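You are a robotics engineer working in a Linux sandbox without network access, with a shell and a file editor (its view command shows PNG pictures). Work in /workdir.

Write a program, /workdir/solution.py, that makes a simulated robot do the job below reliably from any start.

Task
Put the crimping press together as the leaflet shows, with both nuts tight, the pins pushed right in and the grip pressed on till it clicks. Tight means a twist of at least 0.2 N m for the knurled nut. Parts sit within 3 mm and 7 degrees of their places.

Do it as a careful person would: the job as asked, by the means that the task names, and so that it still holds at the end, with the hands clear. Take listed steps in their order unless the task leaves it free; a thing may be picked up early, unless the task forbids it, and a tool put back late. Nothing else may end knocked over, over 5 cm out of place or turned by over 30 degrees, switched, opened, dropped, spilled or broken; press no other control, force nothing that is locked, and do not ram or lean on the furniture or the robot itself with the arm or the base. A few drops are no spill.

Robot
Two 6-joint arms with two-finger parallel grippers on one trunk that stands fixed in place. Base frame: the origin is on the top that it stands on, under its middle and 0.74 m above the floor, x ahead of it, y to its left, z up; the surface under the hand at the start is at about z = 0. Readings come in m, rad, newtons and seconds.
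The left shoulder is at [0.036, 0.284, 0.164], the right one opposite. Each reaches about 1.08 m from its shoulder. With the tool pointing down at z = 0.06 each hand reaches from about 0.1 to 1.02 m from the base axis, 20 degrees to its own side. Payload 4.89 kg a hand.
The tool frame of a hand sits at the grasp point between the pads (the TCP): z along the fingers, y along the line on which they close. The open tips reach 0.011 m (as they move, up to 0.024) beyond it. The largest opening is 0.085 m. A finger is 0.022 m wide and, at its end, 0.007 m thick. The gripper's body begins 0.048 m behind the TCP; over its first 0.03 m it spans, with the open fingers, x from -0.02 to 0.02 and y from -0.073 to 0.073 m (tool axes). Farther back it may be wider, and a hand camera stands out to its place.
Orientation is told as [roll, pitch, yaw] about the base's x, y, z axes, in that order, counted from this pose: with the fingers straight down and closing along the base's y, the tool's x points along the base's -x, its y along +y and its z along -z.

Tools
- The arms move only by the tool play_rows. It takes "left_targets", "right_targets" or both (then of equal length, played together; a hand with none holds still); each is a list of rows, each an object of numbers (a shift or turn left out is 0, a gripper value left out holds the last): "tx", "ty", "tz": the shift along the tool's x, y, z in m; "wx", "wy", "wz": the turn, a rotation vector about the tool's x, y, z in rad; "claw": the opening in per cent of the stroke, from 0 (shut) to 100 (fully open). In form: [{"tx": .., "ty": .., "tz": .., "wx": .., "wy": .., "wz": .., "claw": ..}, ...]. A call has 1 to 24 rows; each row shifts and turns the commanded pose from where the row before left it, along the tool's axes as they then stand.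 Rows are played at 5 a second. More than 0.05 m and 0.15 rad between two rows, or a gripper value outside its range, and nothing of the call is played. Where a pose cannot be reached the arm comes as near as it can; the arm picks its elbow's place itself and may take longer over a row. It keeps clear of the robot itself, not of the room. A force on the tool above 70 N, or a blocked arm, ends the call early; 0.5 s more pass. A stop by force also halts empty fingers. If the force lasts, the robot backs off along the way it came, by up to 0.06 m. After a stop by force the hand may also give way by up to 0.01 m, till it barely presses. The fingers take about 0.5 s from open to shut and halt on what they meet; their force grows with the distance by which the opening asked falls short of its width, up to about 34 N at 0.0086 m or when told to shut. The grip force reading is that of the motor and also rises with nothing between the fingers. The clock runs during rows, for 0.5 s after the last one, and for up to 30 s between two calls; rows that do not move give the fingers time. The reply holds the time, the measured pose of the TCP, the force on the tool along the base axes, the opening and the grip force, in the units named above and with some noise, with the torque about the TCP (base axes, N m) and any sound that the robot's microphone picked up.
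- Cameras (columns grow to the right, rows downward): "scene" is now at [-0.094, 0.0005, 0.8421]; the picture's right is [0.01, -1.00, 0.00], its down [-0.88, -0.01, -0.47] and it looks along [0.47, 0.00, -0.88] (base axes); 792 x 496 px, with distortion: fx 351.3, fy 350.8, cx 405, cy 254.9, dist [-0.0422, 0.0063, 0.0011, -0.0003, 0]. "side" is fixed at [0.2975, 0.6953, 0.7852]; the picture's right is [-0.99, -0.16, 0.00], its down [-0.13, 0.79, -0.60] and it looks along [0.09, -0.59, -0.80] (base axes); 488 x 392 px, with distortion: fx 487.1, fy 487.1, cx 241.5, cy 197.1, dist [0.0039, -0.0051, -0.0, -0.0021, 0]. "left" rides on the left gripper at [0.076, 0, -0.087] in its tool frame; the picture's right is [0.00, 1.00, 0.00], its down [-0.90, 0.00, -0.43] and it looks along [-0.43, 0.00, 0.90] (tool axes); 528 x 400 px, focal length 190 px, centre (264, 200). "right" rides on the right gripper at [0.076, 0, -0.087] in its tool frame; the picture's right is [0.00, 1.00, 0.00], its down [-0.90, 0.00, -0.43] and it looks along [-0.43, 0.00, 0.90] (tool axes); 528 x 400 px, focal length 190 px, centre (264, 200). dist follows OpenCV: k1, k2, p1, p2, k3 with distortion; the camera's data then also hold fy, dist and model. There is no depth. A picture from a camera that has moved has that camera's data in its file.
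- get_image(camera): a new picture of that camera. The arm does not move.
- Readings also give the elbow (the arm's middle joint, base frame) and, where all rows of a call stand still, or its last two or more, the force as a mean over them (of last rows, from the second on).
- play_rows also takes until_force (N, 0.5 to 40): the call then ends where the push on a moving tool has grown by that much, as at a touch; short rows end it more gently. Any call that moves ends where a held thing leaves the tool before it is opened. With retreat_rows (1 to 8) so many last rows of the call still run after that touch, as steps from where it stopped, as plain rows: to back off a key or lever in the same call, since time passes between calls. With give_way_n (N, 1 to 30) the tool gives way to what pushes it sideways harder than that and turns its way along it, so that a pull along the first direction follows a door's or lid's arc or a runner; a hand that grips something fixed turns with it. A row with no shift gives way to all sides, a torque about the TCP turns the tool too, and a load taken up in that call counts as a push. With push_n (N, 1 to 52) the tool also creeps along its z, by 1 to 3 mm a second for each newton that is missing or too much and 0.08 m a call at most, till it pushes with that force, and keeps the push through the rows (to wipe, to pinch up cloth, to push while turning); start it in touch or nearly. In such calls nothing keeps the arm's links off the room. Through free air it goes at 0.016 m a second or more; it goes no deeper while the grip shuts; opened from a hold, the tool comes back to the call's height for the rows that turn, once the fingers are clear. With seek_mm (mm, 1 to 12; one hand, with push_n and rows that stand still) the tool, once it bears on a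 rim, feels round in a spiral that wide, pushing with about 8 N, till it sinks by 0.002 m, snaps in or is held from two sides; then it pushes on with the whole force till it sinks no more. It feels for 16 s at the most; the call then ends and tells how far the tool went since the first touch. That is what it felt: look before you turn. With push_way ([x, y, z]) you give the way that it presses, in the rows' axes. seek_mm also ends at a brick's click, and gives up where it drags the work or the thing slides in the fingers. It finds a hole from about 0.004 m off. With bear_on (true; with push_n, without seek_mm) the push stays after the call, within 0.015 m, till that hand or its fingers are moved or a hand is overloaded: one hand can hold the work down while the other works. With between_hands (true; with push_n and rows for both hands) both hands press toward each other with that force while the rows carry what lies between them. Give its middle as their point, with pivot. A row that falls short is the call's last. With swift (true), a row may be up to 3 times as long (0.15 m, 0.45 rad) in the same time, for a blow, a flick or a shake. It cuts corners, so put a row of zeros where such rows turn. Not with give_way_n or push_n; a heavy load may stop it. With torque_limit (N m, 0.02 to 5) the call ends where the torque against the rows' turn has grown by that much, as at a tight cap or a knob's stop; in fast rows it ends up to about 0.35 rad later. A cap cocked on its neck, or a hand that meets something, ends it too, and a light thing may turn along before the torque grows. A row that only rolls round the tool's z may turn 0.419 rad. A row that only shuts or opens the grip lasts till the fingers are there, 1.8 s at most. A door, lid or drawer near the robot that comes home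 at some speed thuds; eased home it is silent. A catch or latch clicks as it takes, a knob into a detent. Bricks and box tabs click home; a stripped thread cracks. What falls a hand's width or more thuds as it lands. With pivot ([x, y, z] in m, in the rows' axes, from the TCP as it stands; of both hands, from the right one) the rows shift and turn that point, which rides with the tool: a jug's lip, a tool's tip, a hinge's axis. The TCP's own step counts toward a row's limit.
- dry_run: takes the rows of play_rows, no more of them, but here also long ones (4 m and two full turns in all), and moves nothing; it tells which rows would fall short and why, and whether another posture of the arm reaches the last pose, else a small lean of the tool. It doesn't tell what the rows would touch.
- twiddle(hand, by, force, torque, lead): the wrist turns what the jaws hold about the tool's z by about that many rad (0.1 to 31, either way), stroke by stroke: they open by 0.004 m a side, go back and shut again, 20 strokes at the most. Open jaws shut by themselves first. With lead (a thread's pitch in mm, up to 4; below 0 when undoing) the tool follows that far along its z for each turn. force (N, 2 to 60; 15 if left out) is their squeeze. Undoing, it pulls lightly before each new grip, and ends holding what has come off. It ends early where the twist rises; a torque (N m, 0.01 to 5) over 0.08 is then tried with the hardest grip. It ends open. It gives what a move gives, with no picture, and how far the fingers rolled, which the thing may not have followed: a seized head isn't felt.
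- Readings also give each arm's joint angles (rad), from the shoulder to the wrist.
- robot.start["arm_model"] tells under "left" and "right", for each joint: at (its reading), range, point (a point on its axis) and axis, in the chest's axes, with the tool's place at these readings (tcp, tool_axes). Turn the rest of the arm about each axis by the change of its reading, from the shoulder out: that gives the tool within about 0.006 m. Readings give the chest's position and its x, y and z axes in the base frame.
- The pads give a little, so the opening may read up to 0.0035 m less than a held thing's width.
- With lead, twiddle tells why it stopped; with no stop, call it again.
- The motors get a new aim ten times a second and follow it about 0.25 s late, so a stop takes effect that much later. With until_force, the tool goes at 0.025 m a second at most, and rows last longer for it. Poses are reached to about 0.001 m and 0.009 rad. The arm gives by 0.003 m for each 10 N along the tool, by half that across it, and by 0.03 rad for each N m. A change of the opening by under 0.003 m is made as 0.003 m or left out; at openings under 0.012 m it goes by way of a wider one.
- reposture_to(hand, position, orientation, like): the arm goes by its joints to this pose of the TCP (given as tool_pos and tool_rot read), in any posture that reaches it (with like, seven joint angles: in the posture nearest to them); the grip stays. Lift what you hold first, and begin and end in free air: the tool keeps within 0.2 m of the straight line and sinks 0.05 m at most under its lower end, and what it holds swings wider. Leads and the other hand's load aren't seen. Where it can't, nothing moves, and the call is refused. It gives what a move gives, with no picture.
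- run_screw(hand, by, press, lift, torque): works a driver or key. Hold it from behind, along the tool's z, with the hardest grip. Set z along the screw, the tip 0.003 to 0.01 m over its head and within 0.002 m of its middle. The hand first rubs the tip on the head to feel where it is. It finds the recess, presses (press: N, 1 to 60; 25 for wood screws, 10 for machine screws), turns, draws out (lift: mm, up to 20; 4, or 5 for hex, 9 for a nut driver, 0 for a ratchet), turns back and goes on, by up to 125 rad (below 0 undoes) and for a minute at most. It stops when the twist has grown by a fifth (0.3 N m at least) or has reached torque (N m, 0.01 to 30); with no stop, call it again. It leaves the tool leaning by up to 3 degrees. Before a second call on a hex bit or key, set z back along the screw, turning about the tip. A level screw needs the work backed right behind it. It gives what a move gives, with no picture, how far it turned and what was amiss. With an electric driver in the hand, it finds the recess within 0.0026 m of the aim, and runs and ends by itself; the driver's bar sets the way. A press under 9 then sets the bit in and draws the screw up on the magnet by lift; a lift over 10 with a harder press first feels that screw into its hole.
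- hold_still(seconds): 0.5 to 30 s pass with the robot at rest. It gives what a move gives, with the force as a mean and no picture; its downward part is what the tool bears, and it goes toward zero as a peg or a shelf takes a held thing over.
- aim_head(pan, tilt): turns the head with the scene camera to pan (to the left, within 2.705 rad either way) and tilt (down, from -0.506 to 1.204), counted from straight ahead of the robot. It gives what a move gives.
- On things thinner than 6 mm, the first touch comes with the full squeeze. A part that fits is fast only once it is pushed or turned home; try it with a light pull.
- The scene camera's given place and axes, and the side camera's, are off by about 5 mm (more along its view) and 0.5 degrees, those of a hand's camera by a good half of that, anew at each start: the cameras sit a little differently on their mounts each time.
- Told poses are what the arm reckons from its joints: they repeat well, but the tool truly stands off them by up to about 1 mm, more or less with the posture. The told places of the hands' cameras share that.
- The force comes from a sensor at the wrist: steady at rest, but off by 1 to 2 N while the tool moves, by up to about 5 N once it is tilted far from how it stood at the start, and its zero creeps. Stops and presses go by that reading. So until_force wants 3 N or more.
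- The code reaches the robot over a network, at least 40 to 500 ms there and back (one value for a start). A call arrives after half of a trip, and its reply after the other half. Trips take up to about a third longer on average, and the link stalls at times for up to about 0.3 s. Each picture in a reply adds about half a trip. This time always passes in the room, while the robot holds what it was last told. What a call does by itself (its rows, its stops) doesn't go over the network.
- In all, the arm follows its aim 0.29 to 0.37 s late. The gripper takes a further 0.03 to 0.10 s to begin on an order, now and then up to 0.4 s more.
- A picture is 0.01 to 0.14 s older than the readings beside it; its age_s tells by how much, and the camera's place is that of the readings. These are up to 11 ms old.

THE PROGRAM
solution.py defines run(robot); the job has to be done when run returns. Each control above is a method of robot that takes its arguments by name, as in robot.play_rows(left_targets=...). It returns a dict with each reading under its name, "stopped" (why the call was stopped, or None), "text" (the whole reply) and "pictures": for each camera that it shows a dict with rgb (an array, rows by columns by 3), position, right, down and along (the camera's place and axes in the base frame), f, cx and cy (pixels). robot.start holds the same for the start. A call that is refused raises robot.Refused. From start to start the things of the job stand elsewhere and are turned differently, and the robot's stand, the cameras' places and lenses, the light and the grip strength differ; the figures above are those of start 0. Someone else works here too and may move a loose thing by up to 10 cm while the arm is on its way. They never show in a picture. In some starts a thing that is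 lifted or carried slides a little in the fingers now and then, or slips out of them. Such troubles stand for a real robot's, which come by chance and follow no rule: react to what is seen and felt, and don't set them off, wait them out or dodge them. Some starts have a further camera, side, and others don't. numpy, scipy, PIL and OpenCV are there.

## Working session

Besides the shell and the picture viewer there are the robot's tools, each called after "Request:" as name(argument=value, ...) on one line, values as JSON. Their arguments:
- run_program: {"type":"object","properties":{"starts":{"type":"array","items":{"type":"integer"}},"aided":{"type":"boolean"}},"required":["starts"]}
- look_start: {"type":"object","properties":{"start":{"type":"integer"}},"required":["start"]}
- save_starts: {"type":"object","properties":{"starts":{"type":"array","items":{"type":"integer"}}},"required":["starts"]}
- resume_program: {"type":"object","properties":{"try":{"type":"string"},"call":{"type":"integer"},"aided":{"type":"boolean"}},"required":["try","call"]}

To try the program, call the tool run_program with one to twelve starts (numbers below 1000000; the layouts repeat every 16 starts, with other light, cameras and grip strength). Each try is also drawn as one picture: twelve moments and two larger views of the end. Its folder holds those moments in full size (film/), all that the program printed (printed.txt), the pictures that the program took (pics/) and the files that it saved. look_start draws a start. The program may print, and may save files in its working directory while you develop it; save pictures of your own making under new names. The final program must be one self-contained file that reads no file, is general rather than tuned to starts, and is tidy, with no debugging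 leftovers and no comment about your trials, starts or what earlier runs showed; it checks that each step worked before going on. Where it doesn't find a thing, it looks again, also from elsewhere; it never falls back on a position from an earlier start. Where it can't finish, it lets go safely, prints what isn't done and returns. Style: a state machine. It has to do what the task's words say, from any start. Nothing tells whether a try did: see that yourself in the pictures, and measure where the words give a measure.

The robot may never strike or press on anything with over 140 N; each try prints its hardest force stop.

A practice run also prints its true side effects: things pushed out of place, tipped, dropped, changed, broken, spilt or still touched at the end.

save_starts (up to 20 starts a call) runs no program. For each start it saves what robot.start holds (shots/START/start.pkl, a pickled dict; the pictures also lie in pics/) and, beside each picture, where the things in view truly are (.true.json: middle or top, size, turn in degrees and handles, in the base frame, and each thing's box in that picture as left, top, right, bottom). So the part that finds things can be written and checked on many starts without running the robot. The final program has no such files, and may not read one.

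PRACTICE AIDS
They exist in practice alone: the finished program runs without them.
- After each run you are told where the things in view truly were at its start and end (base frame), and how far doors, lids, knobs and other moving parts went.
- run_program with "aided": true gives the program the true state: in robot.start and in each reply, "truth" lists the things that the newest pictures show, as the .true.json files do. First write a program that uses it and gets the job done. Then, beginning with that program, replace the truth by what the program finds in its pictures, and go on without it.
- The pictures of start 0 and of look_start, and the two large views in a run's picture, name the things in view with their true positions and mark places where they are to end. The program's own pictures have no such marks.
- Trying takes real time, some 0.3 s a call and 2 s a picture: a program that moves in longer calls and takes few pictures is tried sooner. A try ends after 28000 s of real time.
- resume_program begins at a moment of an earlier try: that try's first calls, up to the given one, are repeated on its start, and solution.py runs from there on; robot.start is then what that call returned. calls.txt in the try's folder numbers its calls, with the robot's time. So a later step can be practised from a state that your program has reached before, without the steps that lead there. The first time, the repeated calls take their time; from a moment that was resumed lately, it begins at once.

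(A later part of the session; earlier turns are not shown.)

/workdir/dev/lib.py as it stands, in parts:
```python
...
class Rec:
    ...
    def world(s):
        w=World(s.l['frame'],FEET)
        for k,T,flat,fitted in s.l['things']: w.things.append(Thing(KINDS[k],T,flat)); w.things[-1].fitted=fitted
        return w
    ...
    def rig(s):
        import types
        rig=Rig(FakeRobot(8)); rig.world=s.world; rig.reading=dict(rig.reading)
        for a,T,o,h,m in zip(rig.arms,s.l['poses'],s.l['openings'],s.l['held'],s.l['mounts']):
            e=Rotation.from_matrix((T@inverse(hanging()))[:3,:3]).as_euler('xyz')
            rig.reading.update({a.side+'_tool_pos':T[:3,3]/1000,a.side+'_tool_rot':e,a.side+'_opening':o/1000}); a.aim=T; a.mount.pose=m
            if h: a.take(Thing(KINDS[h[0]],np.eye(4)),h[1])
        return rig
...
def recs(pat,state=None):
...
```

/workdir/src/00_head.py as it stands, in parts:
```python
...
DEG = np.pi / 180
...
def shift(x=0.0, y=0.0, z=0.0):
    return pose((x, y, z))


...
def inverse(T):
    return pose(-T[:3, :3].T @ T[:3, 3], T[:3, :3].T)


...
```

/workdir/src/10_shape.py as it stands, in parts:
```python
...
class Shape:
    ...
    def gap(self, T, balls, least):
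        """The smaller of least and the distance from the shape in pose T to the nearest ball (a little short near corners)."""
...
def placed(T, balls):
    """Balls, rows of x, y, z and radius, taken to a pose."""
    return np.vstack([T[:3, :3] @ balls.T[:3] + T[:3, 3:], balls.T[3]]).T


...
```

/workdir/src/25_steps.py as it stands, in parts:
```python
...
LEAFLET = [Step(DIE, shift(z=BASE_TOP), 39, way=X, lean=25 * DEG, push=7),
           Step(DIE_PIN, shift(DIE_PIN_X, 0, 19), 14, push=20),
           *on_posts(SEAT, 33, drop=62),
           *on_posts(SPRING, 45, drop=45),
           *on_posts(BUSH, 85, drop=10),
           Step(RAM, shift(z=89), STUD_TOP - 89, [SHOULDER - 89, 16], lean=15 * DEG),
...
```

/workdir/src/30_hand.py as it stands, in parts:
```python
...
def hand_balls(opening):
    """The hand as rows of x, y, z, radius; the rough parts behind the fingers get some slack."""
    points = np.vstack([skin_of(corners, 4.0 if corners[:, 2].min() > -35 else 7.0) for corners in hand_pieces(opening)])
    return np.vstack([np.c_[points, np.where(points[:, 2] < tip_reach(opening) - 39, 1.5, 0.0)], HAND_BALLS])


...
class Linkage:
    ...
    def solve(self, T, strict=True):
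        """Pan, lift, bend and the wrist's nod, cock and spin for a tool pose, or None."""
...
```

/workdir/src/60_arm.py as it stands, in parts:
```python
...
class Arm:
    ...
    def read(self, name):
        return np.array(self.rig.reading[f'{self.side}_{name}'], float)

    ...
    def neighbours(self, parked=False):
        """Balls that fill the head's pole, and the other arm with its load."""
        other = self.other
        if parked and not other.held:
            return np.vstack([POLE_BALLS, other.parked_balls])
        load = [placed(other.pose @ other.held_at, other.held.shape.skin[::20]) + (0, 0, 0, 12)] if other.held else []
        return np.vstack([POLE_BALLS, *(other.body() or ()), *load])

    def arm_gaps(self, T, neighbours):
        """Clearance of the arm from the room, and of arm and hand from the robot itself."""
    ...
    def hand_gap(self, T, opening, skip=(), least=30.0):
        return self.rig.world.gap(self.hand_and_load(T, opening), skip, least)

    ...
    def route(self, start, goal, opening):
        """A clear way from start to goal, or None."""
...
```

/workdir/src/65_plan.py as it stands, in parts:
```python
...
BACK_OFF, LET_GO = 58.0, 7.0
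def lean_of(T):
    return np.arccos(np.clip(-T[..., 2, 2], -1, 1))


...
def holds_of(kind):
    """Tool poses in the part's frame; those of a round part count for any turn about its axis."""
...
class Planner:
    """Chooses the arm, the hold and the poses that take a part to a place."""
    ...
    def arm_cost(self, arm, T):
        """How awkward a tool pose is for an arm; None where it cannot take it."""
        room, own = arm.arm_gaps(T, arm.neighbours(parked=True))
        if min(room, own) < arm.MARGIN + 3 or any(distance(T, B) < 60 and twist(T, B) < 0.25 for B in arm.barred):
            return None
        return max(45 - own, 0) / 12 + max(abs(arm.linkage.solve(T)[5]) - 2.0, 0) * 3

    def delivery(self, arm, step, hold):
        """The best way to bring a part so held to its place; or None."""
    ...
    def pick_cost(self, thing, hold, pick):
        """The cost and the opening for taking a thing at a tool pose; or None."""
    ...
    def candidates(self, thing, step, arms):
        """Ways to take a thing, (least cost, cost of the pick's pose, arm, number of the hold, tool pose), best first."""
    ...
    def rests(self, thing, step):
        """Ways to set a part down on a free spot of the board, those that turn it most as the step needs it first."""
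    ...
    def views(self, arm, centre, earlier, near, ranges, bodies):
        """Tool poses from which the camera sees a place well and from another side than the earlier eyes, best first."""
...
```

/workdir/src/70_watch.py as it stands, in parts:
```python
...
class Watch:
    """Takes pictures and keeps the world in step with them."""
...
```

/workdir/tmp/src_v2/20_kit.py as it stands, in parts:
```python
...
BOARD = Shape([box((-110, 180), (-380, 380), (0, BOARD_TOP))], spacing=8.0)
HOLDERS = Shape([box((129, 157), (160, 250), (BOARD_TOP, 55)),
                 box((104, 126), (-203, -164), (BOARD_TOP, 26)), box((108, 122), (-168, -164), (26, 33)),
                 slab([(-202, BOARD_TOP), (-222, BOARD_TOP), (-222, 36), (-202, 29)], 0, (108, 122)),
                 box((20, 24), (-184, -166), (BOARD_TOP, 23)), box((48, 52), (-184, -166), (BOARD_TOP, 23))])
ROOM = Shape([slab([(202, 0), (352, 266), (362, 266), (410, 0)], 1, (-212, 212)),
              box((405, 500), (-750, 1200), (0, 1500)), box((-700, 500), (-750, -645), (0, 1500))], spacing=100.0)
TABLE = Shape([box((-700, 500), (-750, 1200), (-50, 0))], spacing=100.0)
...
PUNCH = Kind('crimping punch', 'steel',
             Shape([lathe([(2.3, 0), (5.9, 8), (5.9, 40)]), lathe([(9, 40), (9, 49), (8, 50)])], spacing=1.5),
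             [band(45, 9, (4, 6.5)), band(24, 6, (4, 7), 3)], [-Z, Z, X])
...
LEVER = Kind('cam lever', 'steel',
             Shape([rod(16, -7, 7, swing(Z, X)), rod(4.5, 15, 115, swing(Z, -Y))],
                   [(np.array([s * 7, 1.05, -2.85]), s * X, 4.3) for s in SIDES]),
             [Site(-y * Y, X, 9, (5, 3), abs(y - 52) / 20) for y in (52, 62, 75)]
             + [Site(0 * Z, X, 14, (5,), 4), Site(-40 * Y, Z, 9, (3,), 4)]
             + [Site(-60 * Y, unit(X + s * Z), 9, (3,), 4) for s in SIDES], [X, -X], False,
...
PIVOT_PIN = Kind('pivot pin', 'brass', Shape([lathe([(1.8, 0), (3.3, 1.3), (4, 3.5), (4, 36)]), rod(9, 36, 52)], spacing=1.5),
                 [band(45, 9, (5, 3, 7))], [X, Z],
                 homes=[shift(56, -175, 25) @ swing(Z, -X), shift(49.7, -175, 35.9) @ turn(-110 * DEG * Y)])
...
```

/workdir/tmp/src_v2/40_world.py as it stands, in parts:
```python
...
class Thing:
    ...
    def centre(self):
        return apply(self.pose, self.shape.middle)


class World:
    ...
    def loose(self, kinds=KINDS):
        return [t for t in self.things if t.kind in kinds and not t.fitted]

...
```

```bash
cd /workdir && grep -h -A1 -B3 twiddle runs/008_start5/printed.txt runs/009_start5/printed.txt | cut -c1-330; grep -n "twiddle" -B3 -A8 runs/009_start5/solution.py | head -60; cat runs/016_start5/calls.txt | sed -n 275,292p | cut -c1-200
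```

```text
  [254 483s] frame 0.3 [ 0.52 -0.75 -0.12] [ 0.78 -2.6   1.17]
  [256 486s] advance 19.0 left 18.69 <[ 0.26  0.25 -0.  ] [ 3  0 -4]> [-0.9 -0.4  0.1] [ 0.05 -0.13  0.03]
  [257 489s] advance 0 left 7.09 <[-0.2   0.85  0.  ] [ 3  0 -4]> [-0.8  0.7  0.6] [-0.08 -0.12  0.03]
  [258 553s] twiddle left 3.8 <[ 5.21  1.55 -0.03] [   9    0 -718]> 38.4 [-0.1 -0.4  0.3] ['clock: 552.8', 'fingers rolled: 14.992', 'strokes: 7']
  [259 553s] [([0.32, 0.111, 0.151], 26.0, 0)]
  [260 620s] twiddle left 0.31 <[ 6.22  0.76 -0.04] [  -7   -5 1724]> 38.4 [-0.5 -0.2  0.5] ['clock: 619.6', 'fingers rolled: 18.151', 'strokes: 7']
  [261 620s] [([0.319, 0.111, 0.147], 67.0, 0)]
  [262 679s] twiddle left -3.39 <[ 6.53  0.86 -0.04] [  -5    1 3117]> 38.4 [-0.9 -0.8  0.3] ['clock: 678.9', 'fingers rolled: 7.348', 'strokes: 7', 'stopped: the twist at the wrist rose to the torque asked for']
  [263 679s] [([0.319, 0.111, 0.146], 141.0, 0)]
--
  [257 487s] advance 14.0 left 15.02 <[-0.11  0.38 -0.  ] [ 0 -3 -1]> [-1.6  1.   2.5] [ 0.06 -0.02  0.02]
  [258 489s] advance 9.0 left 8.32 <[ 0.18  0.28 -0.  ] [-2 -1 -1]> [-1.7  1.8 -0.9] [ 0.06 -0.01  0.01]
  [259 490s] advance 0 left 8.32 <[ 0.18  0.28 -0.  ] [ 0 -1 -1]> [-0.9  0.2  1. ] [0.04 0.02 0.02]
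  [262 556s] twiddle <[0.45 0.63 3.06] [   5  -19 1735]> ['clock: 556.3', 'fingers rolled: 17.453', 'strokes: 7'] None ['stopped', 'text', 'clock', 'left_tool_pos', 'left_tool_rot', 'left_wrist_force', 'left_mean force', 'left_wrist_torque', 'left_opening', 'left_grasp_force', 'left_joint angles', 'left_elbow', 'right_tool_pos',
  [263 620s] twiddle <[0.36 0.33 7.06] [   3  -14 1726]> ['clock: 620.1', 'fingers rolled: 15.708', 'strokes: 6'] None ['stopped', 'text', 'clock', 'left_tool_pos', 'left_tool_rot', 'left_wrist_force', 'left_mean force', 'left_wrist_torque', 'left_opening', 'left_grasp_force', 'left_joint angles', 'left_elbow', 'right_tool_pos',
  [264 683s] twiddle <[0.16 0.13 8.76] [   26     6 -2180]> ['clock: 682.6', 'fingers rolled: 8.325', 'strokes: 7'] None ['stopped', 'text', 'clock', 'left_tool_pos', 'left_tool_rot', 'left_wrist_force', 'left_mean force', 'left_wrist_torque', 'left_opening', 'left_grasp_force', 'left_joint angles', 'left_elbow', 'right_tool_pos
  [265 730s] twiddle <[0.65 0.84 9.76] [   26    10 -2087]> ['clock: 730.4', 'fingers rolled: 5.166', 'strokes: 6', 'stopped: the twist at the wrist rose to the torque asked for'] the twist at the wrist rose to the torque asked for ['stopped', 'text', 'clock', 'left_tool_pos', 'left_tool_rot', 'left_wrist_force', 'left_mean forc
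  [269 736s] check 0.0 <[-0.11  0.21 -0.53] [-1  1  0]> [100.02   0.6 ]
--
  [280 755s] advance 14.0 left 13.51 <[ 0.19 -0.41 -0.  ] [ 0  1 -2]> [-0.9 -0.2  0.1] [ 0.01 -0.11  0.02]
  [281 757s] advance 9.0 left 8.7 <[ 0.27 -0.6  -0.  ] [ 0 -1 -2]> [-0.2 -0.2  1.5] [ 0.03 -0.02  0.03]
  [282 758s] advance 0 left 7.61 <[ 0.27 -0.39 -0.  ] [-2 -1 -2]> [-0.3 -0.6  1.2] [ 0.08 -0.05  0.03]
  [285 825s] twiddle <[0.19 0.39 2.69] [ -15    8 1913]> ['clock: 825.1', 'fingers rolled: 17.628', 'strokes: 7'] None ['stopped', 'text', 'clock', 'left_tool_pos', 'left_tool_rot', 'left_wrist_force', 'left_mean force', 'left_wrist_torque', 'left_opening', 'left_grasp_force', 'left_joint angles', 'left_elbow', 'right_tool_pos',
  [286 888s] twiddle <[ 1.09 -0.5   4.89] [ -22   -7 1907]> ['clock: 887.5', 'fingers rolled: 15.708', 'strokes: 6'] None ['stopped', 'text', 'clock', 'left_tool_pos', 'left_tool_rot', 'left_wrist_force', 'left_mean force', 'left_wrist_torque', 'left_opening', 'left_grasp_force', 'left_joint angles', 'left_elbow', 'right_tool_po
  [287 954s] twiddle <[0.79 0.19 7.29] [ -18   -9 2039]> ['clock: 953.5', 'fingers rolled: 12.584', 'strokes: 7'] None ['stopped', 'text', 'clock', 'left_tool_pos', 'left_tool_rot', 'left_wrist_force', 'left_mean force', 'left_wrist_torque', 'left_opening', 'left_grasp_force', 'left_joint angles', 'left_elbow', 'right_tool_pos',
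  [288 1031s] twiddle <[ 0.69 -0.31  9.59] [    7    -2 -2221]> ['clock: 1030.9', 'fingers rolled: 7.714', 'strokes: 9', 'stopped: the twist at the wrist rose to the torque asked for'] the twist at the wrist rose to the torque asked for ['stopped', 'text', 'clock', 'left_tool_pos', 'left_tool_rot', 'left_wrist_force', 'left_mean
  [292 1036s] check -1.0 <[ 0.01 -0.29 -0.94] [ 0 -1  0]> [107.18   0.64]
1562-        arm.move(over, 3, rest=1)
1563-        spin, rolled = arm.read('joint angles')[-1], 0.0
1564-        for _ in range(6):
1565:            reply = arm.rig.call('twiddle', hand=arm.side, by=31.0, force=15, torque=NUT_TORQUE, lead=PITCH)
1566-            arm.aim = arm.pose
1567:            note('twiddle', off(over, arm.pose), [l for l in reply['text'].split('\n') if not l.startswith(('left', 'right', 'chest', 'head'))], reply['stopped'], list(reply))
1568-            if 'torque asked' in reply['text']:
1569-                break
1570-        back = spin - arm.read('joint angles')[-1]
1571-        arm.follow([arm.aim @ turn(share * back * Z) for share in np.linspace(0, 1, int(abs(back) / 0.4) + 2)[1:]])
1572-
1573-
1574-# ---------------------------------------------------------------- the job, as a state machine
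1575-
275 535.9 s play_rows
276 540.1 s play_rows
277 541.5 s play_rows
278 545.7 s play_rows
279 550.0 s play_rows
280 551.4 s play_rows
281 555.2 s play_rows
282 559.4 s play_rows
283 560.8 s play_rows
284 563.5 s play_rows
285 564.9 s play_rows
286 642.8 s twiddle
287 644.6 s play_rows
288 646.6 s play_rows
289 646.7 s get_image
290 651.1 s play_rows
291 651.2 s get_image
292 652.4 s play_rows
```

```bash
cd /workdir && tail -30 runs/017_start0/printed.txt | cut -c1-220; echo; tail -45 runs/017_start7/printed.txt | cut -c1-220
```

```text
  [188 363s] in hand 899 911 1.26 1.28 drift 0.6 <[ 0.02 -0.01  0.49] [11 -1  2]>
  [190 366s] advance 70.0 left 69.59 <[ 0.14 -0.14 -0.  ] [-6  2 -5]> [ 0.6  0.2 -2.2] [-0.04  0.08  0.03]
  [191 368s] advance 63.0 left 63.99 <[ 0.23 -0.04 -0.  ] [ 2 -7  4]> [ 1.3  0.4 -1.4] [-0.08  0.18  0.01]
  [192 370s] advance 39.0 left 39.69 <[-0.48  0.48  0.  ] [ 2 -7  4]> [ 0.5  0.3 -2.2] [-0.07  0.07  0.01]
  [193 371s] advance 32.0 left 32.59 <[-0.38  0.39  0.  ] [ 2 -7  4]> [ 0.8  0.2 -2.2] [-0.05  0.11  0.01]
  [194 372s] advance 19 left 20.09 <[-0.59  0.4   0.  ] [ 2 -7  4]> [ 0.7  0.2 -2. ] [-0.05  0.12  0.02]
  [195 374s] advance 12 left 12.99 <[-0.69 -0.1   0.01] [ 2 -7  4]> [-0.2  0.6 -1.2] [-0.04  0.04  0.04]
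  [196 375s] advance 4.0 left 4.29 <[-0.49 -0.09  0.  ] [ 3 -2  4]> [ 0.4  3.  -1.7] [0.09 0.1  0.01]
  [197 377s] advance -5.4 left -1.01 <[-0.7  -0.19  0.01] [3 0 4]> [ 0.8  0.2 -2.1] [-0.04  0.11  0.01]
  [200 381s] frame 0.36 [-0.28 -0.63  0.31] [-0.   -0.33 -0.67]
  [200 381s] check [687.73   1.06   0.01] [687.71   1.06  -0.33]
the ram plate is in
there is no way to take the crimping punch as it seems to lie
  [206 394s] search [536.74 282.69   8.4 ] lacks []
there is no way to take the crimping punch as it seems to lie
  [212 407s] search [536.68 283.1    7.72] lacks []
there is no way to take the crimping punch as it seems to lie
  [218 421s] search [536.44 283.09   7.83] lacks []
there is no way to take the crimping punch as it seems to lie
  [224 436s] search [536.83 283.31   7.76] lacks []
there is no way to take the crimping punch as it seems to lie
  [230 449s] search [536.42 283.28   7.85] lacks []
there is no way to take the crimping punch as it seems to lie
  [236 463s] search [536.46 283.19   7.94] lacks []
there is no way to take the crimping punch as it seems to lie
  [242 477s] search [536.62 283.26   7.68] lacks []
there is no way to take the crimping punch as it seems to lie
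  [248 490s] search [536.57 283.62   7.57] lacks []
not done: crimping punch, thrust cap, press head, cam lever, pivot pin, grip
clock 497.5 real 780 cpu 92

  [311 672s] advance 4.0 left 4.35 <[ 0.39 -0.44 -0.  ] [-5 -2 -3]> [ 0.4  0.2 -1.8] [-0.03  0.03  0.  ]
  [312 674s] advance -5.4 left 0.15 <[ 0.49 -0.14 -0.  ] [-5 -2 -3]> [-0.1 -0.1 -1.8] [ 0.03  0.01 -0.01]
  [315 678s] frame 0.44 [0.31 0.08 0.04] [-0.01  0.44 -0.84]
  [315 678s] check [708.85   0.78   0.25] [708.85   0.78   0.25]
the press head is in
  [315 678s] == cam lever  right cost 3.7 hold 0.0 lean 0->0 short 0.0 [ 435. -296.   45.]
  [317 682s] refit 1 73 0.24 [ 0.68 -0.21 -0.15] 0.2 True
  [320 687s] grip 8.7 9 <[ 0.12 -0.03  0.59] [2 3 1]> [ 0.  -0.4  0.7] 26.0
  [323 694s] TRUE held [-0.4   0.43 -1.3 ] tilt 70 20.0
  [323 694s] frame 0.3 [0.04 1.23 0.9 ] [ 0.01 -0.05  0.05]
  [323 694s] in hand 66 102 0.24 0.38 drift 1.7 <[-0.19 -1.89 -0.52] [-48   1   3]>
  [325 697s] advance 27 left 27.27 <[ 0.58 -0.4  -0.  ] [ 5 -2  6]> [ 0.5 -0.2 -0.9] [-0.01  0.08  0.  ]
  [326 699s] advance 20 left 19.57 <[-0.82  0.21  0.  ] [-4 -1 -3]> [ 0.1 -0.3 -0.5] [ 0.02 -0.05 -0.01]
  [327 700s] advance 4.0 left 4.17 <[-0.62  0.12  0.  ] [-4 -1 -5]> [-0.2 -0.8 -0.3] [-0.01 -0.02  0.  ]
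  [328 703s] advance -4.6 left -1.13 <[-0.33 -0.18  0.  ] [-4 -1 -5]> [-0.2 -0.7  1.2] [ 0.07 -0.03  0.01]
  [331 706s] frame 0.25 [0.22 0.7  0.35] [-0.02  0.95 -1.88]
  [331 706s] check [109.96   0.35  -0.28] [115.76   0.36   4.46]
the cam lever is in
  [331 706s] == pivot pin  left cost 10.2 hold 1.4 lean 14->10 short 0.0 [ 345. -240.   29.]
  [337 729s] refit 2 163 0.43 [ 2.36 -0.2  -2.3 ] 2.7 False
  [342 745s] grip 17.7 18 <[-0.09  0.    0.66] [-4  5 -2]> [-1.3 -0.9  0.6] 25.4
  [345 753s] TRUE held [-1.3   0.27 -0.47] tilt 89 90.4
  [345 753s] frame 0.25 [ 0.36  1.06 -0.34] [-2.67  0.15 -2.46]
  [345 753s] in hand 85 95 0.33 0.37 drift 1.8 <[ 1.93 -0.81  2.66] [-15 -24  -2]>
  [347 758s] frame 0.3 [0.36 0.29 0.53] [-0.12  0.68 -0.29]
  [347 758s] witness 82 91 0.23 0.25 <[-0.16 -0.74  0.86] [-15  -5   1]>
  [350 766s] advance 39 left 38.44 <[0.08 0.37 0.22] [ 2 -9  1]> [-0.9 -0.9  1. ] [ 0.13 -0.2  -0.03]
  [351 768s] advance 32 left 32.34 <[0.12 0.36 0.32] [0 0 1]> [-0.4 -0.6  0.6] [ 0.08 -0.08 -0.02]
  [352 770s] advance 4.0 left 4.44 <[-0.02 -0.12 -0.04] [-1  8  1]> [-0.6 -0.5  0.2] [ 0.06 -0.11  0.  ]
  [353 772s] advance -5.8 left 1.34 <[-0.15  0.17 -0.42] [-1  2 -1]> [-1.7 -0.3  0.7] [ 0.06 -0.14  0.  ]
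  [356 775s] frame 0.38 [-0.22  0.42  0.18] [-1.52  0.09 -1.82]
  [356 775s] check [ 0.35  0.   -0.09] [-3.49 -0.03 -0.91]
  [356 775s] frame 0.38 [-0.22  0.42  0.18] [-1.52  0.09 -1.82]
  [356 775s] check [ 0.35  0.   -0.09] [-3.49 -0.03 -0.91]
the pivot pin is not in its place
  [365 806s] search [341.04 -64.07 151.36] lacks []
there is no way to take the pivot pin as it seems to lie
  [372 826s] search [ 182.63 -168.6     7.37] lacks ['pivot pin']
SURVEY: the right hand did not get through: it is off its way
SURVEY: the right hand did not get through: it is off its way
SURVEY: the right hand did not get through: it is off its way
SURVEY: the right hand did not get through: it is off its way
the pivot pin is not to be found
not done: pivot pin, grip
clock 937.4 real 1503 cpu 109
```

View /workdir/start0/pics/000_side.png

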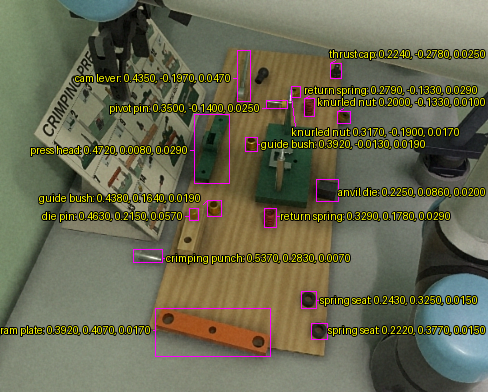

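View /workdir/start0/pics/000_left.png

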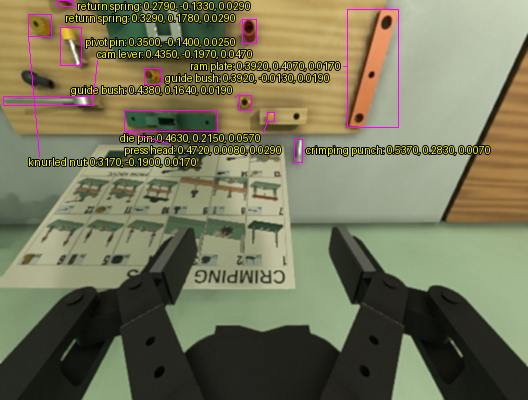

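```bash
cd /workdir && cat > tmp/g0.py <<'E'
exec(open('/workdir/dev/lib.py').read())
import collections
R=recs('017_start0'); r=R[-1]; rig=r.rig; P=Planner(rig); w=r.world
R=[x for x in R if x.world.loose([PUNCH])]; r=R[-1]; rig=r.rig; P=Planner(rig); w=r.world
th=w.loose([PUNCH])[0]; print(inverse(w.frame)@th.pose, th.flat)
step=LEAFLET[9]
for st in [step]+P.rests(th,step):
    c=collections.Counter(); ex=[]
    for floor,cost,arm,k,pick in P.candidates(th,st,rig.arms):
        hold=holds_of(PUNCH)[k]
        aw=[P.arm_cost(arm,T) for T in (pick,pick@shift(z=-BACK_OFF),shift(z=35)@pick)]
        if None in aw: c[arm.side,'arm']+=1; continue
        t=P.pick_cost(th,hold,pick)
        if not t:
            near=placed(pick,hand_balls(round(hold.width+6)))
            g={n:round(s.gap(T,near,30),1) for n,s,T in [('room',ROOM,w.frame),('hold',HOLDERS,w.frame),('board',BOARD,w.frame),('table',TABLE,w.frame)]}
            c[arm.side,'pick',min(g,key=g.get)]+=1; ex.append((min(g.values()),g,round(lean_of(pick)/DEG),hold.width,hold.cost)); continue
        d=P.delivery(arm,st,hold)
        c[arm.side,'ok' if d else 'deliv', round(floor)]+=1
    print(type(st).__name__,dict(c)); print(*sorted(ex,key=lambda e:-e[0])[:3],sep='\n')
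E
OMP_NUM_THREADS=1 python3 tmp/g0.py
```

```text
[[  0.04   0.     1.   191.34]
 [  0.42   0.91  -0.02 248.14]
 [ -0.91   0.42   0.03   7.84]
 [  0.     0.     0.     1.  ]] False
Step {}

Rest {('left', 'arm'): 25, ('left', 'pick', 'room'): 11, ('right', 'arm'): 22, ('right', 'pick', 'room'): 16, ('left', 'deliv', 6): 1, ('left', 'deliv', 8): 1}
(np.float64(0.3), {'room': np.float64(0.3), 'hold': 30, 'board': np.float64(18.1), 'table': np.float64(2.6)}, 9, 12, 4.375)
(np.float64(0.3), {'room': np.float64(0.3), 'hold': 30, 'board': np.float64(18.1), 'table': np.float64(2.6)}, 9, 12, 4.375)
(np.float64(0.3), {'room': np.float64(0.3), 'hold': 30, 'board': np.float64(18.1), 'table': np.float64(2.6)}, 9, 12, 4.375)
Rest {('left', 'arm'): 25, ('left', 'pick', 'room'): 11, ('right', 'arm'): 22, ('right', 'pick', 'room'): 16, ('left', 'deliv', 6): 1, ('left', 'deliv', 8): 1}
(np.float64(0.3), {'room': np.float64(0.3), 'hold': 30, 'board': np.float64(18.1), 'table': np.float64(2.6)}, 9, 12, 4.375)
(np.float64(0.3), {'room': np.float64(0.3), 'hold': 30, 'board': np.float64(18.1), 'table': np.float64(2.6)}, 9, 12, 4.375)
(np.float64(0.3), {'room': np.float64(0.3), 'hold': 30, 'board': np.float64(18.1), 'table': np.float64(2.6)}, 9, 12, 4.375)
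Rest {}

Rest {}
```

```bash
cd /workdir && grep -h "== pivot\|== grip\|== cam\|== crimp" runs/017_start*/printed.txt | cut -c1-150; cat tmp/c1.py; python3 - <<'E'
import pickle
L=pickle.load(open('runs/017_start7/dev.pkl','rb'))['log']
for c in L:
    if c[0]>372 :
        ls=c[3].split('\n')
        ex=[l for l in ls if not l.startswith(('left_','right_','chest','head','clock','left joints','right joints'))]
        if c[1]=='play_rows' and (ex or c[0]>390): print(c[0],c[1],round(c[4]),[l for l in ls if l.startswith(('right_tool','right_joint'))],ex)
E
```

```text
  [233 446s] == crimping punch  left cost 2.6 hold 0.0 lean 10->10 short 4 [216. 250.  34.]
  [280 528s] == cam lever  right cost 3.8 hold 0.0 lean 0->0 short 0.0 [ 436. -196.   45.]
  [296 553s] == pivot pin  right cost 3.5 hold 1.4 lean 0->0 short 0.0 [ 350. -141.   24.]
  [318 597s] == grip  right cost 4.3 hold 0.6 lean 8->10 short 0.0 [ 347. -305.   21.]
  [223 476s] == crimping punch  left cost 2.2 hold 0.0 lean 0->0 short 2 [263. 102.  33.]
  [270 564s] == cam lever  right cost 3.4 hold 0.0 lean 0->0 short 0.0 [ 386. -296.   45.]
  [286 592s] == pivot pin  right cost 3.7 hold 1.4 lean 0->0 short 0.0 [ 300. -241.   24.]
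  [307 657s] == pivot pin  right cost 5.8 hold 1.4 lean 10->0 short 0.0 [280. 125.  16.]
  [327 702s] == grip  right cost 4.6 hold 0.0 lean 8->10 short 0.0 [ 318. -375.   21.]
  [198 405s] == crimping punch  left cost 2.5 hold 0.0 lean 0->0 short 2 [481. 259.  34.]
  [245 497s] == cam lever  right cost 3.7 hold 0.0 lean 0->0 short 0.0 [ 435. -296.   47.]
  [261 526s] == pivot pin  right cost 3.2 hold 1.4 lean 0->0 short 0.0 [ 350. -241.   25.]
  [284 581s] == grip  right cost 4.8 hold 0.6 lean 15->0 short 0.0 [ 390. -388.   21.]
  [243 522s] == crimping punch  left cost 2.8 hold 0.0 lean 0->0 short 2 [510. 197.  25.]
  [315 678s] == cam lever  right cost 3.7 hold 0.0 lean 0->0 short 0.0 [ 435. -296.   45.]
  [331 706s] == pivot pin  left cost 10.2 hold 1.4 lean 14->10 short 0.0 [ 345. -240.   29.]
  [215 468s] == crimping punch  left cost 2.7 hold 0.0 lean 0->0 short 2 [510. 266.  25.]
  [262 560s] == cam lever  right cost 3.7 hold 0.0 lean 0->0 short 0.0 [ 436. -296.   46.]
  [281 598s] == pivot pin  right cost 3.2 hold 1.4 lean 0->0 short 0.0 [ 350. -240.   25.]
  [303 651s] == grip  right cost 5.0 hold 0.6 lean 8->10 short 0.0 [ 385. -319.   21.]
  [350 760s] == grip  right cost 5.3 hold 0.6 lean 8->18 short 0.0 [ 331. -375.   21.]
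  [403 877s] == grip  right cost 5.3 hold 0.6 lean 8->18 short 0.0 [ 331. -375.   21.]
import sys; sys.path.insert(0,'dev')
from lib import *
L=calls(sys.argv[1]); a,b=int(sys.argv[2]),int(sys.argv[3])
for c in L:
    if a<=c[0]<=b:
        t=[l for l in c[3].split('\n') if not l.startswith(('chest','head',sys.argv[4] if len(sys.argv)>4 else 'zz'))]
        print(c[0],c[1],c[2],round(c[4],1),'|',' | '.join(t)[:900])
392 play_rows 864 ['right_tool_pos: [0.4605, -0.3992, 0.3391]', 'right_tool_rot: [0.0, 0.004, 0.004]', 'right_joint angles: [-0.288, -0.269, 0.0, 1.82, 1.548, 1.571, -0.293]'] []
393 play_rows 868 ['right_tool_pos: [0.2269, -0.1908, 0.1258]', 'right_tool_rot: [0.0, 0.522, 0.696]', 'right_joint angles: [0.529, -0.105, 0.0, 2.217, 1.595, 1.655, -0.147]'] []
395 play_rows 872 ['right_tool_pos: [0.2721, -0.3651, 0.1148]', 'right_tool_rot: [0.0, 0.613, 0.005]', 'right_joint angles: [-0.229, -0.195, 0.0, 2.337, 1.541, 1.705, -0.192]'] []
397 play_rows 876 ['right_tool_pos: [0.4043, -0.5606, 0.1458]', 'right_tool_rot: [0.002, 0.26, -0.522]', 'right_joint angles: [-0.721, -0.073, 0.0, 2.129, 1.801, 1.621, -0.194]'] []
399 play_rows 878 ['right_tool_pos: [0.5803, -0.5152, 0.1405]', 'right_tool_rot: [0.0, 0.178, -0.007]', 'right_joint angles: [-0.405, 0.258, 0.0, 1.789, 1.883, 1.641, -0.393]'] []
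401 play_rows 881 ['right_tool_pos: [0.5966, -0.3375, 0.1763]', 'right_tool_rot: [0.0, 0.26, 0.354]', 'right_joint angles: [-0.051, 0.297, 0.0, 1.63, 1.688, 1.672, -0.393]'] []
403 play_rows 885 ['right_tool_pos: [0.5067, -0.2652, 0.1426]', 'right_tool_rot: [-0.002, -0.003, 0.0]', 'right_joint angles: [0.047, 0.044, 0.0, 2.075, 2.122, 1.573, 0.049]'] []
405 play_rows 889 ['right_tool_pos: [0.4502, -0.1153, 0.1601]', 'right_tool_rot: [0.002, 0.176, 1.566]', 'right_joint angles: [0.468, 0.134, 0.0, 1.909, 1.962, 1.728, -1.091]'] []
407 play_rows 893 ['right_tool_pos: [0.2747, -0.1613, 0.1878]', 'right_tool_rot: [-0.119, 0.002, 1.551]', 'right_joint angles: [0.517, -0.433, 0.0, 2.347, 2.014, 1.634, -1.038]'] []
408 play_rows 896 ['right_tool_pos: [0.2696, -0.1598, 0.2114]', 'right_tool_rot: [-0.003, 0.0, 1.573]', 'right_joint angles: [0.482, -0.422, 0.0, 2.246, 1.829, 1.573, -1.089]'] []
409 play_rows 899 ['right_tool_pos: [0.4776, -0.3933, 0.2909]', 'right_tool_rot: [0.007, 0.112, 0.021]', 'right_joint angles: [-0.248, -0.152, 0.0, 1.831, 1.567, 1.593, -0.269]'] []
410 play_rows 900 ['right_tool_pos: [0.4594, -0.399, 0.3401]', 'right_tool_rot: [-0.002, -0.002, 0.004]', 'right_joint angles: [-0.288, -0.276, 0.0, 1.824, 1.55, 1.573, -0.291]'] []
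411 play_rows 904 ['right_tool_pos: [0.4595, -0.399, 0.3399]', 'right_tool_rot: [-0.002, 0.0, 0.004]', 'right_joint angles: [-0.288, -0.274, 0.0, 1.822, 1.55, 1.573, -0.291]'] []
413 play_rows 906 ['right_tool_pos: [0.4597, -0.3987, 0.3399]', 'right_tool_rot: [-0.003, 0.0, 0.004]', 'right_joint angles: [-0.286, -0.272, 0.0, 1.822, 1.55, 1.574, -0.29]'] []
415 play_rows 910 ['right_tool_pos: [0.4597, -0.3987, 0.3399]', 'right_tool_rot: [-0.003, 0.0, 0.004]', 'right_joint angles: [-0.286, -0.272, 0.0, 1.822, 1.55, 1.574, -0.29]'] []
417 play_rows 912 ['right_tool_pos: [0.4596, -0.3986, 0.34]', 'right_tool_rot: [-0.002, 0.0, 0.004]', 'right_joint angles: [-0.286, -0.274, 0.0, 1.822, 1.55, 1.573, -0.29]'] []
419 play_rows 915 ['right_tool_pos: [0.4596, -0.3986, 0.34]', 'right_tool_rot: [-0.002, 0.0, 0.004]', 'right_joint angles: [-0.286, -0.274, 0.0, 1.822, 1.55, 1.573, -0.29]'] []
421 play_rows 919 ['right_tool_pos: [0.4596, -0.3986, 0.34]', 'right_tool_rot: [-0.002, 0.0, 0.004]', 'right_joint angles: [-0.286, -0.274, 0.0, 1.822, 1.55, 1.573, -0.29]'] []
423 play_rows 923 ['right_tool_pos: [0.4596, -0.3986, 0.34]', 'right_tool_rot: [-0.002, 0.0, 0.004]', 'right_joint angles: [-0.286, -0.272, 0.0, 1.822, 1.55, 1.573, -0.29]'] []
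425 play_rows 927 ['right_tool_pos: [0.4598, -0.3987, 0.3398]', 'right_tool_rot: [-0.002, 0.0, 0.004]', 'right_joint angles: [-0.286, -0.272, 0.0, 1.822, 1.55, 1.573, -0.29]'] []
426 play_rows 930 ['right_tool_pos: [0.2558, -0.1577, 0.1329]', 'right_tool_rot: [-0.026, 0.48, 0.656]', 'right_joint angles: [0.564, -0.03, 0.0, 2.122, 1.618, 1.641, -0.082]'] []
427 play_rows 934 ['right_tool_pos: [0.269, -0.1408, 0.1674]', 'right_tool_rot: [-0.003, 0.52, 0.686]', 'right_joint angles: [0.578, 0.009, 0.0, 1.99, 1.48, 1.628, -0.094]'] []
428 play_rows 936 ['right_tool_pos: [0.4756, -0.3883, 0.3255]', 'right_tool_rot: [-0.009, 0.049, 0.028]', 'right_joint angles: [-0.237, -0.201, 0.0, 1.794, 1.548, 1.592, -0.265]'] []
429 play_rows 937 ['right_tool_pos: [0.4597, -0.3986, 0.3396]', 'right_tool_rot: [-0.002, -0.002, 0.002]', 'right_joint angles: [-0.286, -0.274, 0.0, 1.824, 1.552, 1.573, -0.288]'] []
```

```bash
cd /workdir && python3 - <<'E'
import pickle
L=pickle.load(open('runs/017_start7/dev.pkl','rb'))['log']
for c in L:
    if c[0] in (407,408,409,410,426,427,428):
        print(c[0],c[1],c[2],round(c[5],1),' | '.join(l for l in c[3].split('\n') if not l.startswith(('chest','head','left_wr','left_op','left_gr','left_me','left joints'))))
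E
cat runs/017_start4/printed.txt | sed -n '/== pivot/,/pivot pin is in/p' | cut -c1-200
```

```text
407 play_rows {} 8.3 clock: 892.7 | left_tool_pos: [0.4578, 0.3994, 0.3414] | left_tool_rot: [0.005, -0.002, 0.002] | left_joint angles: [-0.288, -0.278, 0.0, 1.822, 1.546, 1.574, -0.286] | left_elbow: [-0.05, 0.3802, 0.573] | right_tool_pos: [0.2747, -0.1613, 0.1878] | right_tool_rot: [-0.119, 0.002, 1.551] | right_wrist_force: [-3.2, -15.2, 62.6] | right_mean force: [-2.49, -13.95, 62.17] | right_wrist_torque: [-0.42, -3.03, -0.62] | right_opening: 0.0868 | right_grasp_force: 1.8 | right_joint angles: [0.517, -0.433, 0.0, 2.347, 2.014, 1.634, -1.038] | right_elbow: [-0.099, -0.5022, 0.55] | right joints allow a turn about the tool's z of: [4.014, -1.92]
408 play_rows {'until_force': 15.0} 14.7 clock: 895.7 | left_tool_pos: [0.4581, 0.3992, 0.3412] | left_tool_rot: [0.005, -0.002, 0.002] | left_joint angles: [-0.288, -0.278, 0.0, 1.822, 1.546, 1.574, -0.286] | left_elbow: [-0.05, 0.3802, 0.573] | right_tool_pos: [0.2696, -0.1598, 0.2114] | right_tool_rot: [-0.003, 0.0, 1.573] | right_wrist_force: [-0.3, -0.4, 0.3] | right_wrist_torque: [0.05, -0.04, -0.01] | right_opening: 0.0853 | right_grasp_force: 0.0 | right_joint angles: [0.482, -0.422, 0.0, 2.246, 1.829, 1.573, -1.089] | right_elbow: [-0.0969, -0.4941, 0.552] | right joints allow a turn about the tool's z of: [4.014, -1.92]
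409 play_rows {} 3.0 clock: 899.0 | left_tool_pos: [0.4581, 0.3992, 0.3412] | left_tool_rot: [0.005, -0.002, 0.002] | left_joint angles: [-0.288, -0.278, 0.0, 1.822, 1.546, 1.574, -0.286] | left_elbow: [-0.05, 0.3802, 0.573] | right_tool_pos: [0.4776, -0.3933, 0.2909] | right_tool_rot: [0.007, 0.112, 0.021] | right_wrist_force: [0.2, 0.0, 0.5] | right_wrist_torque: [0.0, 0.03, 0.0] | right_opening: 0.0853 | right_grasp_force: 0.2 | right_joint angles: [-0.248, -0.152, 0.0, 1.831, 1.567, 1.593, -0.269] | right_elbow: [-0.0011, -0.3969, 0.5841] | right joints allow a turn about the tool's z of: [3.316, -2.793]
410 play_rows {} 0.9 clock: 900.3 | left_tool_pos: [0.4581, 0.3992, 0.3412] | left_tool_rot: [0.005, -0.002, 0.002] | left_joint angles: [-0.288, -0.278, 0.0, 1.822, 1.546, 1.574, -0.286] | left_elbow: [-0.05, 0.3802, 0.573] | right_tool_pos: [0.4594, -0.399, 0.3401] | right_tool_rot: [-0.002, -0.002, 0.004] | right_wrist_force: [0.3, -0.4, 0.4] | right_wrist_torque: [0.07, 0.06, -0.01] | right_opening: 0.0853 | right_grasp_force: 0.1 | right_joint angles: [-0.288, -0.276, 0.0, 1.824, 1.55, 1.573, -0.291] | right_elbow: [-0.049, -0.3801, 0.573] | right joints allow a turn about the tool's z of: [3.316, -2.618]
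426 play_rows {} 7.8 clock: 930.5 | left_tool_pos: [0.4602, 0.3994, 0.3388] | left_tool_rot: [-0.003, -0.002, 0.0] | left_joint angles: [-0.291, -0.272, 0.0, 1.824, 1.552, 1.567, -0.291] | left_elbow: [-0.0481, 0.38, 0.573] | right_tool_pos: [0.2558, -0.1577, 0.1329] | right_tool_rot: [-0.026, 0.48, 0.656] | right_wrist_force: [2.6, -14.6, 24.2] | right_mean force: [3.55, -15.28, 25.4] | right_wrist_torque: [0.58, -1.39, -0.95] | right_opening: 0.0853 | right_grasp_force: 0.3 | right_joint angles: [0.564, -0.03, 0.0, 2.122, 1.618, 1.641, -0.082] | right_elbow: [0.0462, -0.421, 0.5889] | right joints allow a turn about the tool's z of: [3.142, -2.793]
427 play_rows {'until_force': 15.0} 22.3 clock: 933.6 | left_tool_pos: [0.4603, 0.3995, 0.3387] | left_tool_rot: [-0.003, -0.002, 0.0] | left_joint angles: [-0.291, -0.274, 0.0, 1.824, 1.552, 1.567, -0.291] | left_elbow: [-0.0481, 0.38, 0.573] | right_tool_pos: [0.269, -0.1408, 0.1674] | right_tool_rot: [-0.003, 0.52, 0.686] | right_wrist_force: [-8.0, -5.1, -1.2] | right_wrist_torque: [0.12, -0.18, -0.32] | right_opening: 0.0849 | right_grasp_force: 0.2 | right_joint angles: [0.578, 0.009, 0.0, 1.99, 1.48, 1.628, -0.094] | right_elbow: [0.0591, -0.4119, 0.5888] | right joints allow a turn about the tool's z of: [3.142, -2.967]
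428 play_rows {} 15.0 clock: 936.3 | left_tool_pos: [0.4603, 0.3994, 0.3387] | left_tool_rot: [-0.003, -0.002, 0.0] | left_joint angles: [-0.291, -0.274, 0.0, 1.824, 1.552, 1.566, -0.293] | left_elbow: [-0.0481, 0.38, 0.573] | right_tool_pos: [0.4756, -0.3883, 0.3255] | right_tool_rot: [-0.009, 0.049, 0.028] | right_wrist_force: [0.3, 0.5, 0.2] | right_wrist_torque: [-0.08, 0.04, 0.01] | right_opening: 0.0853 | right_grasp_force: 0.0 | right_joint angles: [-0.237, -0.201, 0.0, 1.794, 1.548, 1.592, -0.265] | right_elbow: [-0.021, -0.393, 0.5811] | right joints allow a turn about the tool's z of: [3.316, -2.793]
  [286 592s] == pivot pin  right cost 3.7 hold 1.4 lean 0->0 short 0.0 [ 300. -241.   24.]
  [290 602s] refit 2 135 0.35 [-2.57  0.16  3.64] 21.3 False
  [295 622s] grip 17.9 18 <[0.85 0.08 0.53] [ 4  5 -1]> [-0.1  0.8  1. ] 34.1
  [298 629s] TRUE held [-0.44 -0.15  0.56] tilt 88 90.3
  [298 629s] frame 0.2 [-0.08 -0.49  0.09] [0.13 0.13 0.17]
  [298 629s] in hand 73 89 0.28 0.34 drift 0.7 <[3.69 0.12 3.26] [  2 -39   1]>
  [300 634s] frame 0.28 [-0.01 -0.1   0.25] [0.27 1.55 0.6 ]
  [300 634s] witness 55 82 0.15 0.23 <[1.59 0.05 1.49] [  1 -18   0]>
the pivot pin has slid in the fingers
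  [305 654s] advance -25 left -0.7 <[-0.12  0.67  0.12] [-4  4 -2]> [ 1.6 -0.8  1.9] [0.16 0.31 0.02]
  [307 657s] == pivot pin  right cost 5.8 hold 1.4 lean 10->0 short 0.0 [280. 125.  16.]
  [312 672s] refit 2 122 0.34 [-0.46  2.12  0.35] 0.3 True
  [315 678s] grip 17.9 18 <[-0.28  0.27  0.42] [-1 -2 -6]> [0.3 0.  0.9] 33.3
  [319 688s] TRUE held [ 0.39 -0.04 -0.69] tilt 91 89.9
  [319 688s] frame 0.32 [ 0.15 -0.89  0.12] [ 0.67  0.02 -0.73]
  [319 688s] in hand 106 110 0.51 0.53 drift 1.0 <[ 0.5  -0.72 -0.7 ] [-15 -44  -2]>
  [321 692s] advance 39 left 39.0 <[-0.    0.13 -0.02] [-7  2  0]> [-0.4  0.4 -0.2] [-0.06 -0.04  0.  ]
  [322 694s] advance 32 left 31.9 <[-0.    0.53  0.48] [ 2  4 -1]> [-0.4  0.5 -0.3] [-0.07 -0.04 -0.01]
  [323 696s] advance 4.0 left 3.9 <[-0.    0.16  0.19] [ 3 -3 -2]> [-0.8  0.8 -0.1] [-0.04 -0.1   0.02]
  [324 698s] advance -5.8 left -0.8 <[-0.    0.56  0.39] [ 2  4 -4]> [-1.4  0.3  0.2] [-0.05 -0.11  0.  ]
  [327 702s] frame 0.34 [ 0.21 -0.32  0.14] [-1.41 -0.02  2.13]
  [327 702s] check [84.56  0.65 -0.27] [72.1   0.68 -0.61]
the pivot pin is in
```

View /workdir/runs/017_start7/film.png

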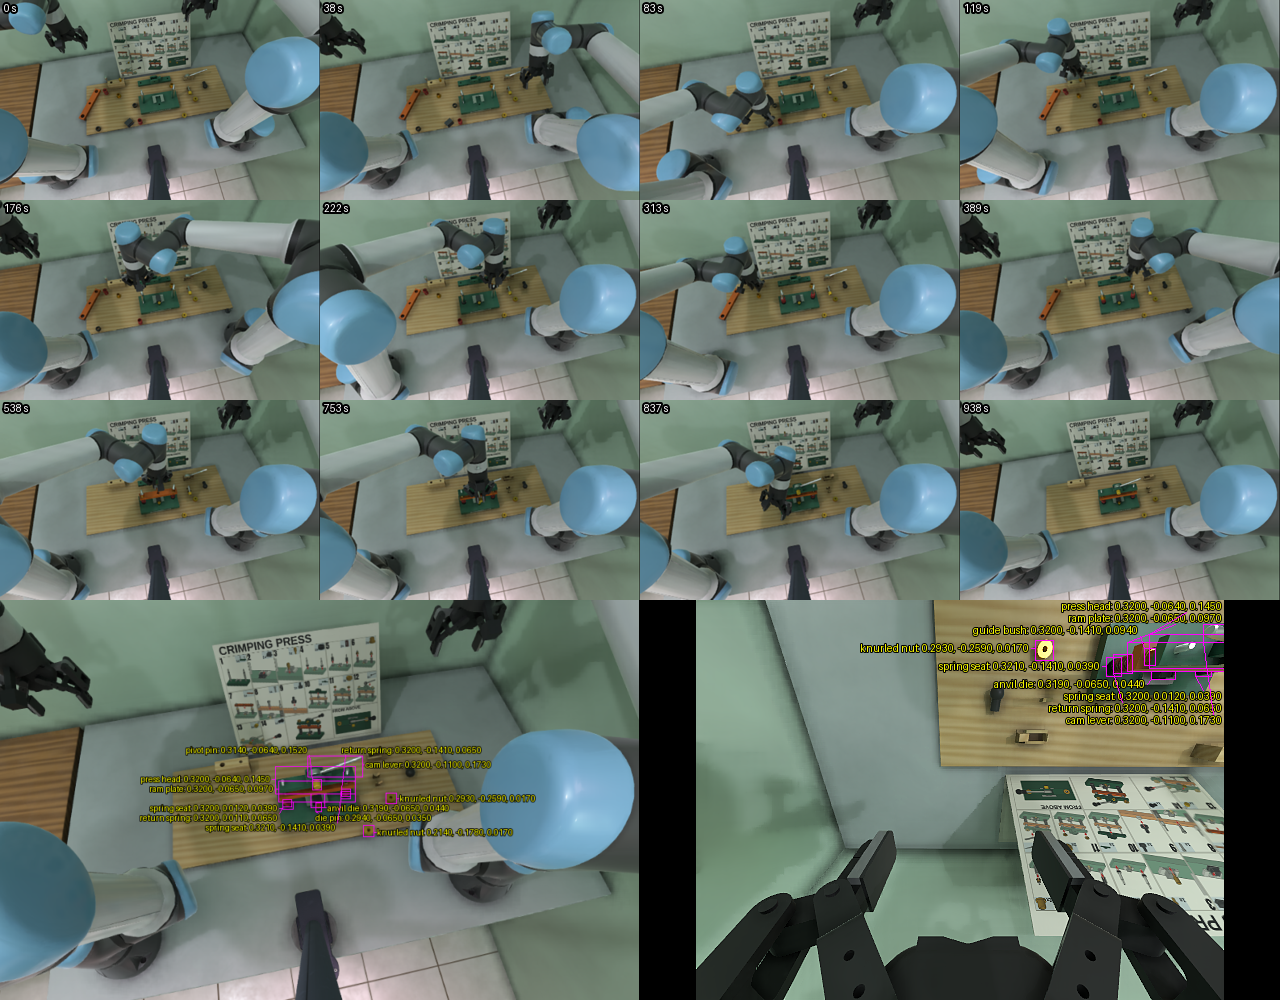

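```bash
cd /workdir && cat > tmp/g1.py <<'E'
exec(open('/workdir/dev/lib.py').read())
r=[x for x in recs('017_start7') if x.call==356][0]; rig=r.rig; P=Planner(rig); w=r.world; W=Watch(rig,P)
arm=r.arm; th=[t for t in w.things if t.kind is PIVOT_PIN][0]
print('hand gap',arm.hand_gap(arm.aim,arm.opening),arm.arm_gaps(arm.aim,arm.neighbours()),arm.linkage.solve(arm.aim,False))
bodies=w.bodies([TABLE,BOARD,th])+arm.other.screen
for a in rig.arms:
  for T in itertools.islice(P.views(a,th.centre,[],a.aim,(160,200,260),bodies),6):
    t=time.time(); way=a.route(a.aim,T,a.opening)
    print(a.side,T[:3,3],a.linkage.solve(T),way and len(way),round(time.time()-t,1))
print()
r=[x for x in recs('017_start7') if x.call==331][0]; rig=r.rig; P=Planner(rig); w=r.world
th=[t for t in w.things if t.kind is PIVOT_PIN][0]
for t in w.things: t.fitted = t.fitted or t.kind is LEVER
print(inverse(w.frame)@th.pose,[ (t.kind.name,t.centre.round()) for t in w.loose()])
import collections
for arm in rig.arms:
    c=collections.Counter()
    for floor,cost,_,k,pick in P.candidates(th,LEAFLET[15],[arm]):
        if floor>16: break
        hold=holds_of(th.kind)[k]
        aw=[P.arm_cost(arm,T) for T in (pick,pick@shift(z=-BACK_OFF),shift(z=35)@pick)]
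        if None in aw: c['arm']+=1; continue
        t=P.pick_cost(th,hold,pick)
        if not t: c['pick']+=1; continue
        d=P.delivery(arm,LEAFLET[15],hold)
        if not d: c['deliv']+=1; continue
        c['ok']+=1
        if c['ok']<6: print(arm.side,round(floor,1),round(cost,1),np.round(aw,1),t,round(d.cost,1),hold.cost,round(lean_of(pick)/DEG),pick[:3,0])
    print(c)
E
OMP_NUM_THREADS=1 python3 tmp/g1.py
```

```text
hand gap 19.776953231397833 (30.0, np.float64(101.59473644513147)) [-0.74  0.23  1.62 -0.25 -0.22 -2.45]

[[  -0.38   -0.04   -0.93   48.76]
 [  -0.11    0.99    0.   -174.63]
 [   0.92    0.1    -0.38   39.56]
 [   0.      0.      0.      1.  ]] [('knurled nut', array([ 214., -178.,   16.])), ('knurled nut', array([ 293., -259.,   16.])), ('grip', array([ 368., -335.,   20.])), ('pivot pin', array([ 345., -240.,   29.]))]
left 7.5 7.1 [0.5 2.3 1.3] (np.float64(0.08295514313356925), 29) 1.2 1.375 14 [-0.98 -0.02 -0.21]
left 8.1 7.7 [0.6 2.4 1.3] (0.0, 29) 1.4 1.975 14 [-0.98 -0.02 -0.21]
left 11.8 11.0 [0.6 0.  0.1] (np.float64(0.08295514313356925), 29) 4.7 1.375 14 [0.98 0.02 0.21]
left 12.4 11.6 [0.5 0.  0.1] (0.0, 29) 4.6 1.975 14 [0.98 0.02 0.21]
left 12.5 12.5 [1.4 2.3 0.7] (np.float64(0.6407285636350274), 29) 3.2 1.975 23 [ 0.93 -0.    0.38]
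Counter({'deliv': 109, 'arm': 105, 'ok': 8, 'pick': 6})
right 11.2 9.5 [4.2 2.2 2.5] (np.float64(0.3088275413352873), 29) 7.1 1.975 20 [0.99 0.12 0.06]
Counter({'arm': 165, 'deliv': 73, 'pick': 9, 'ok': 1})
```

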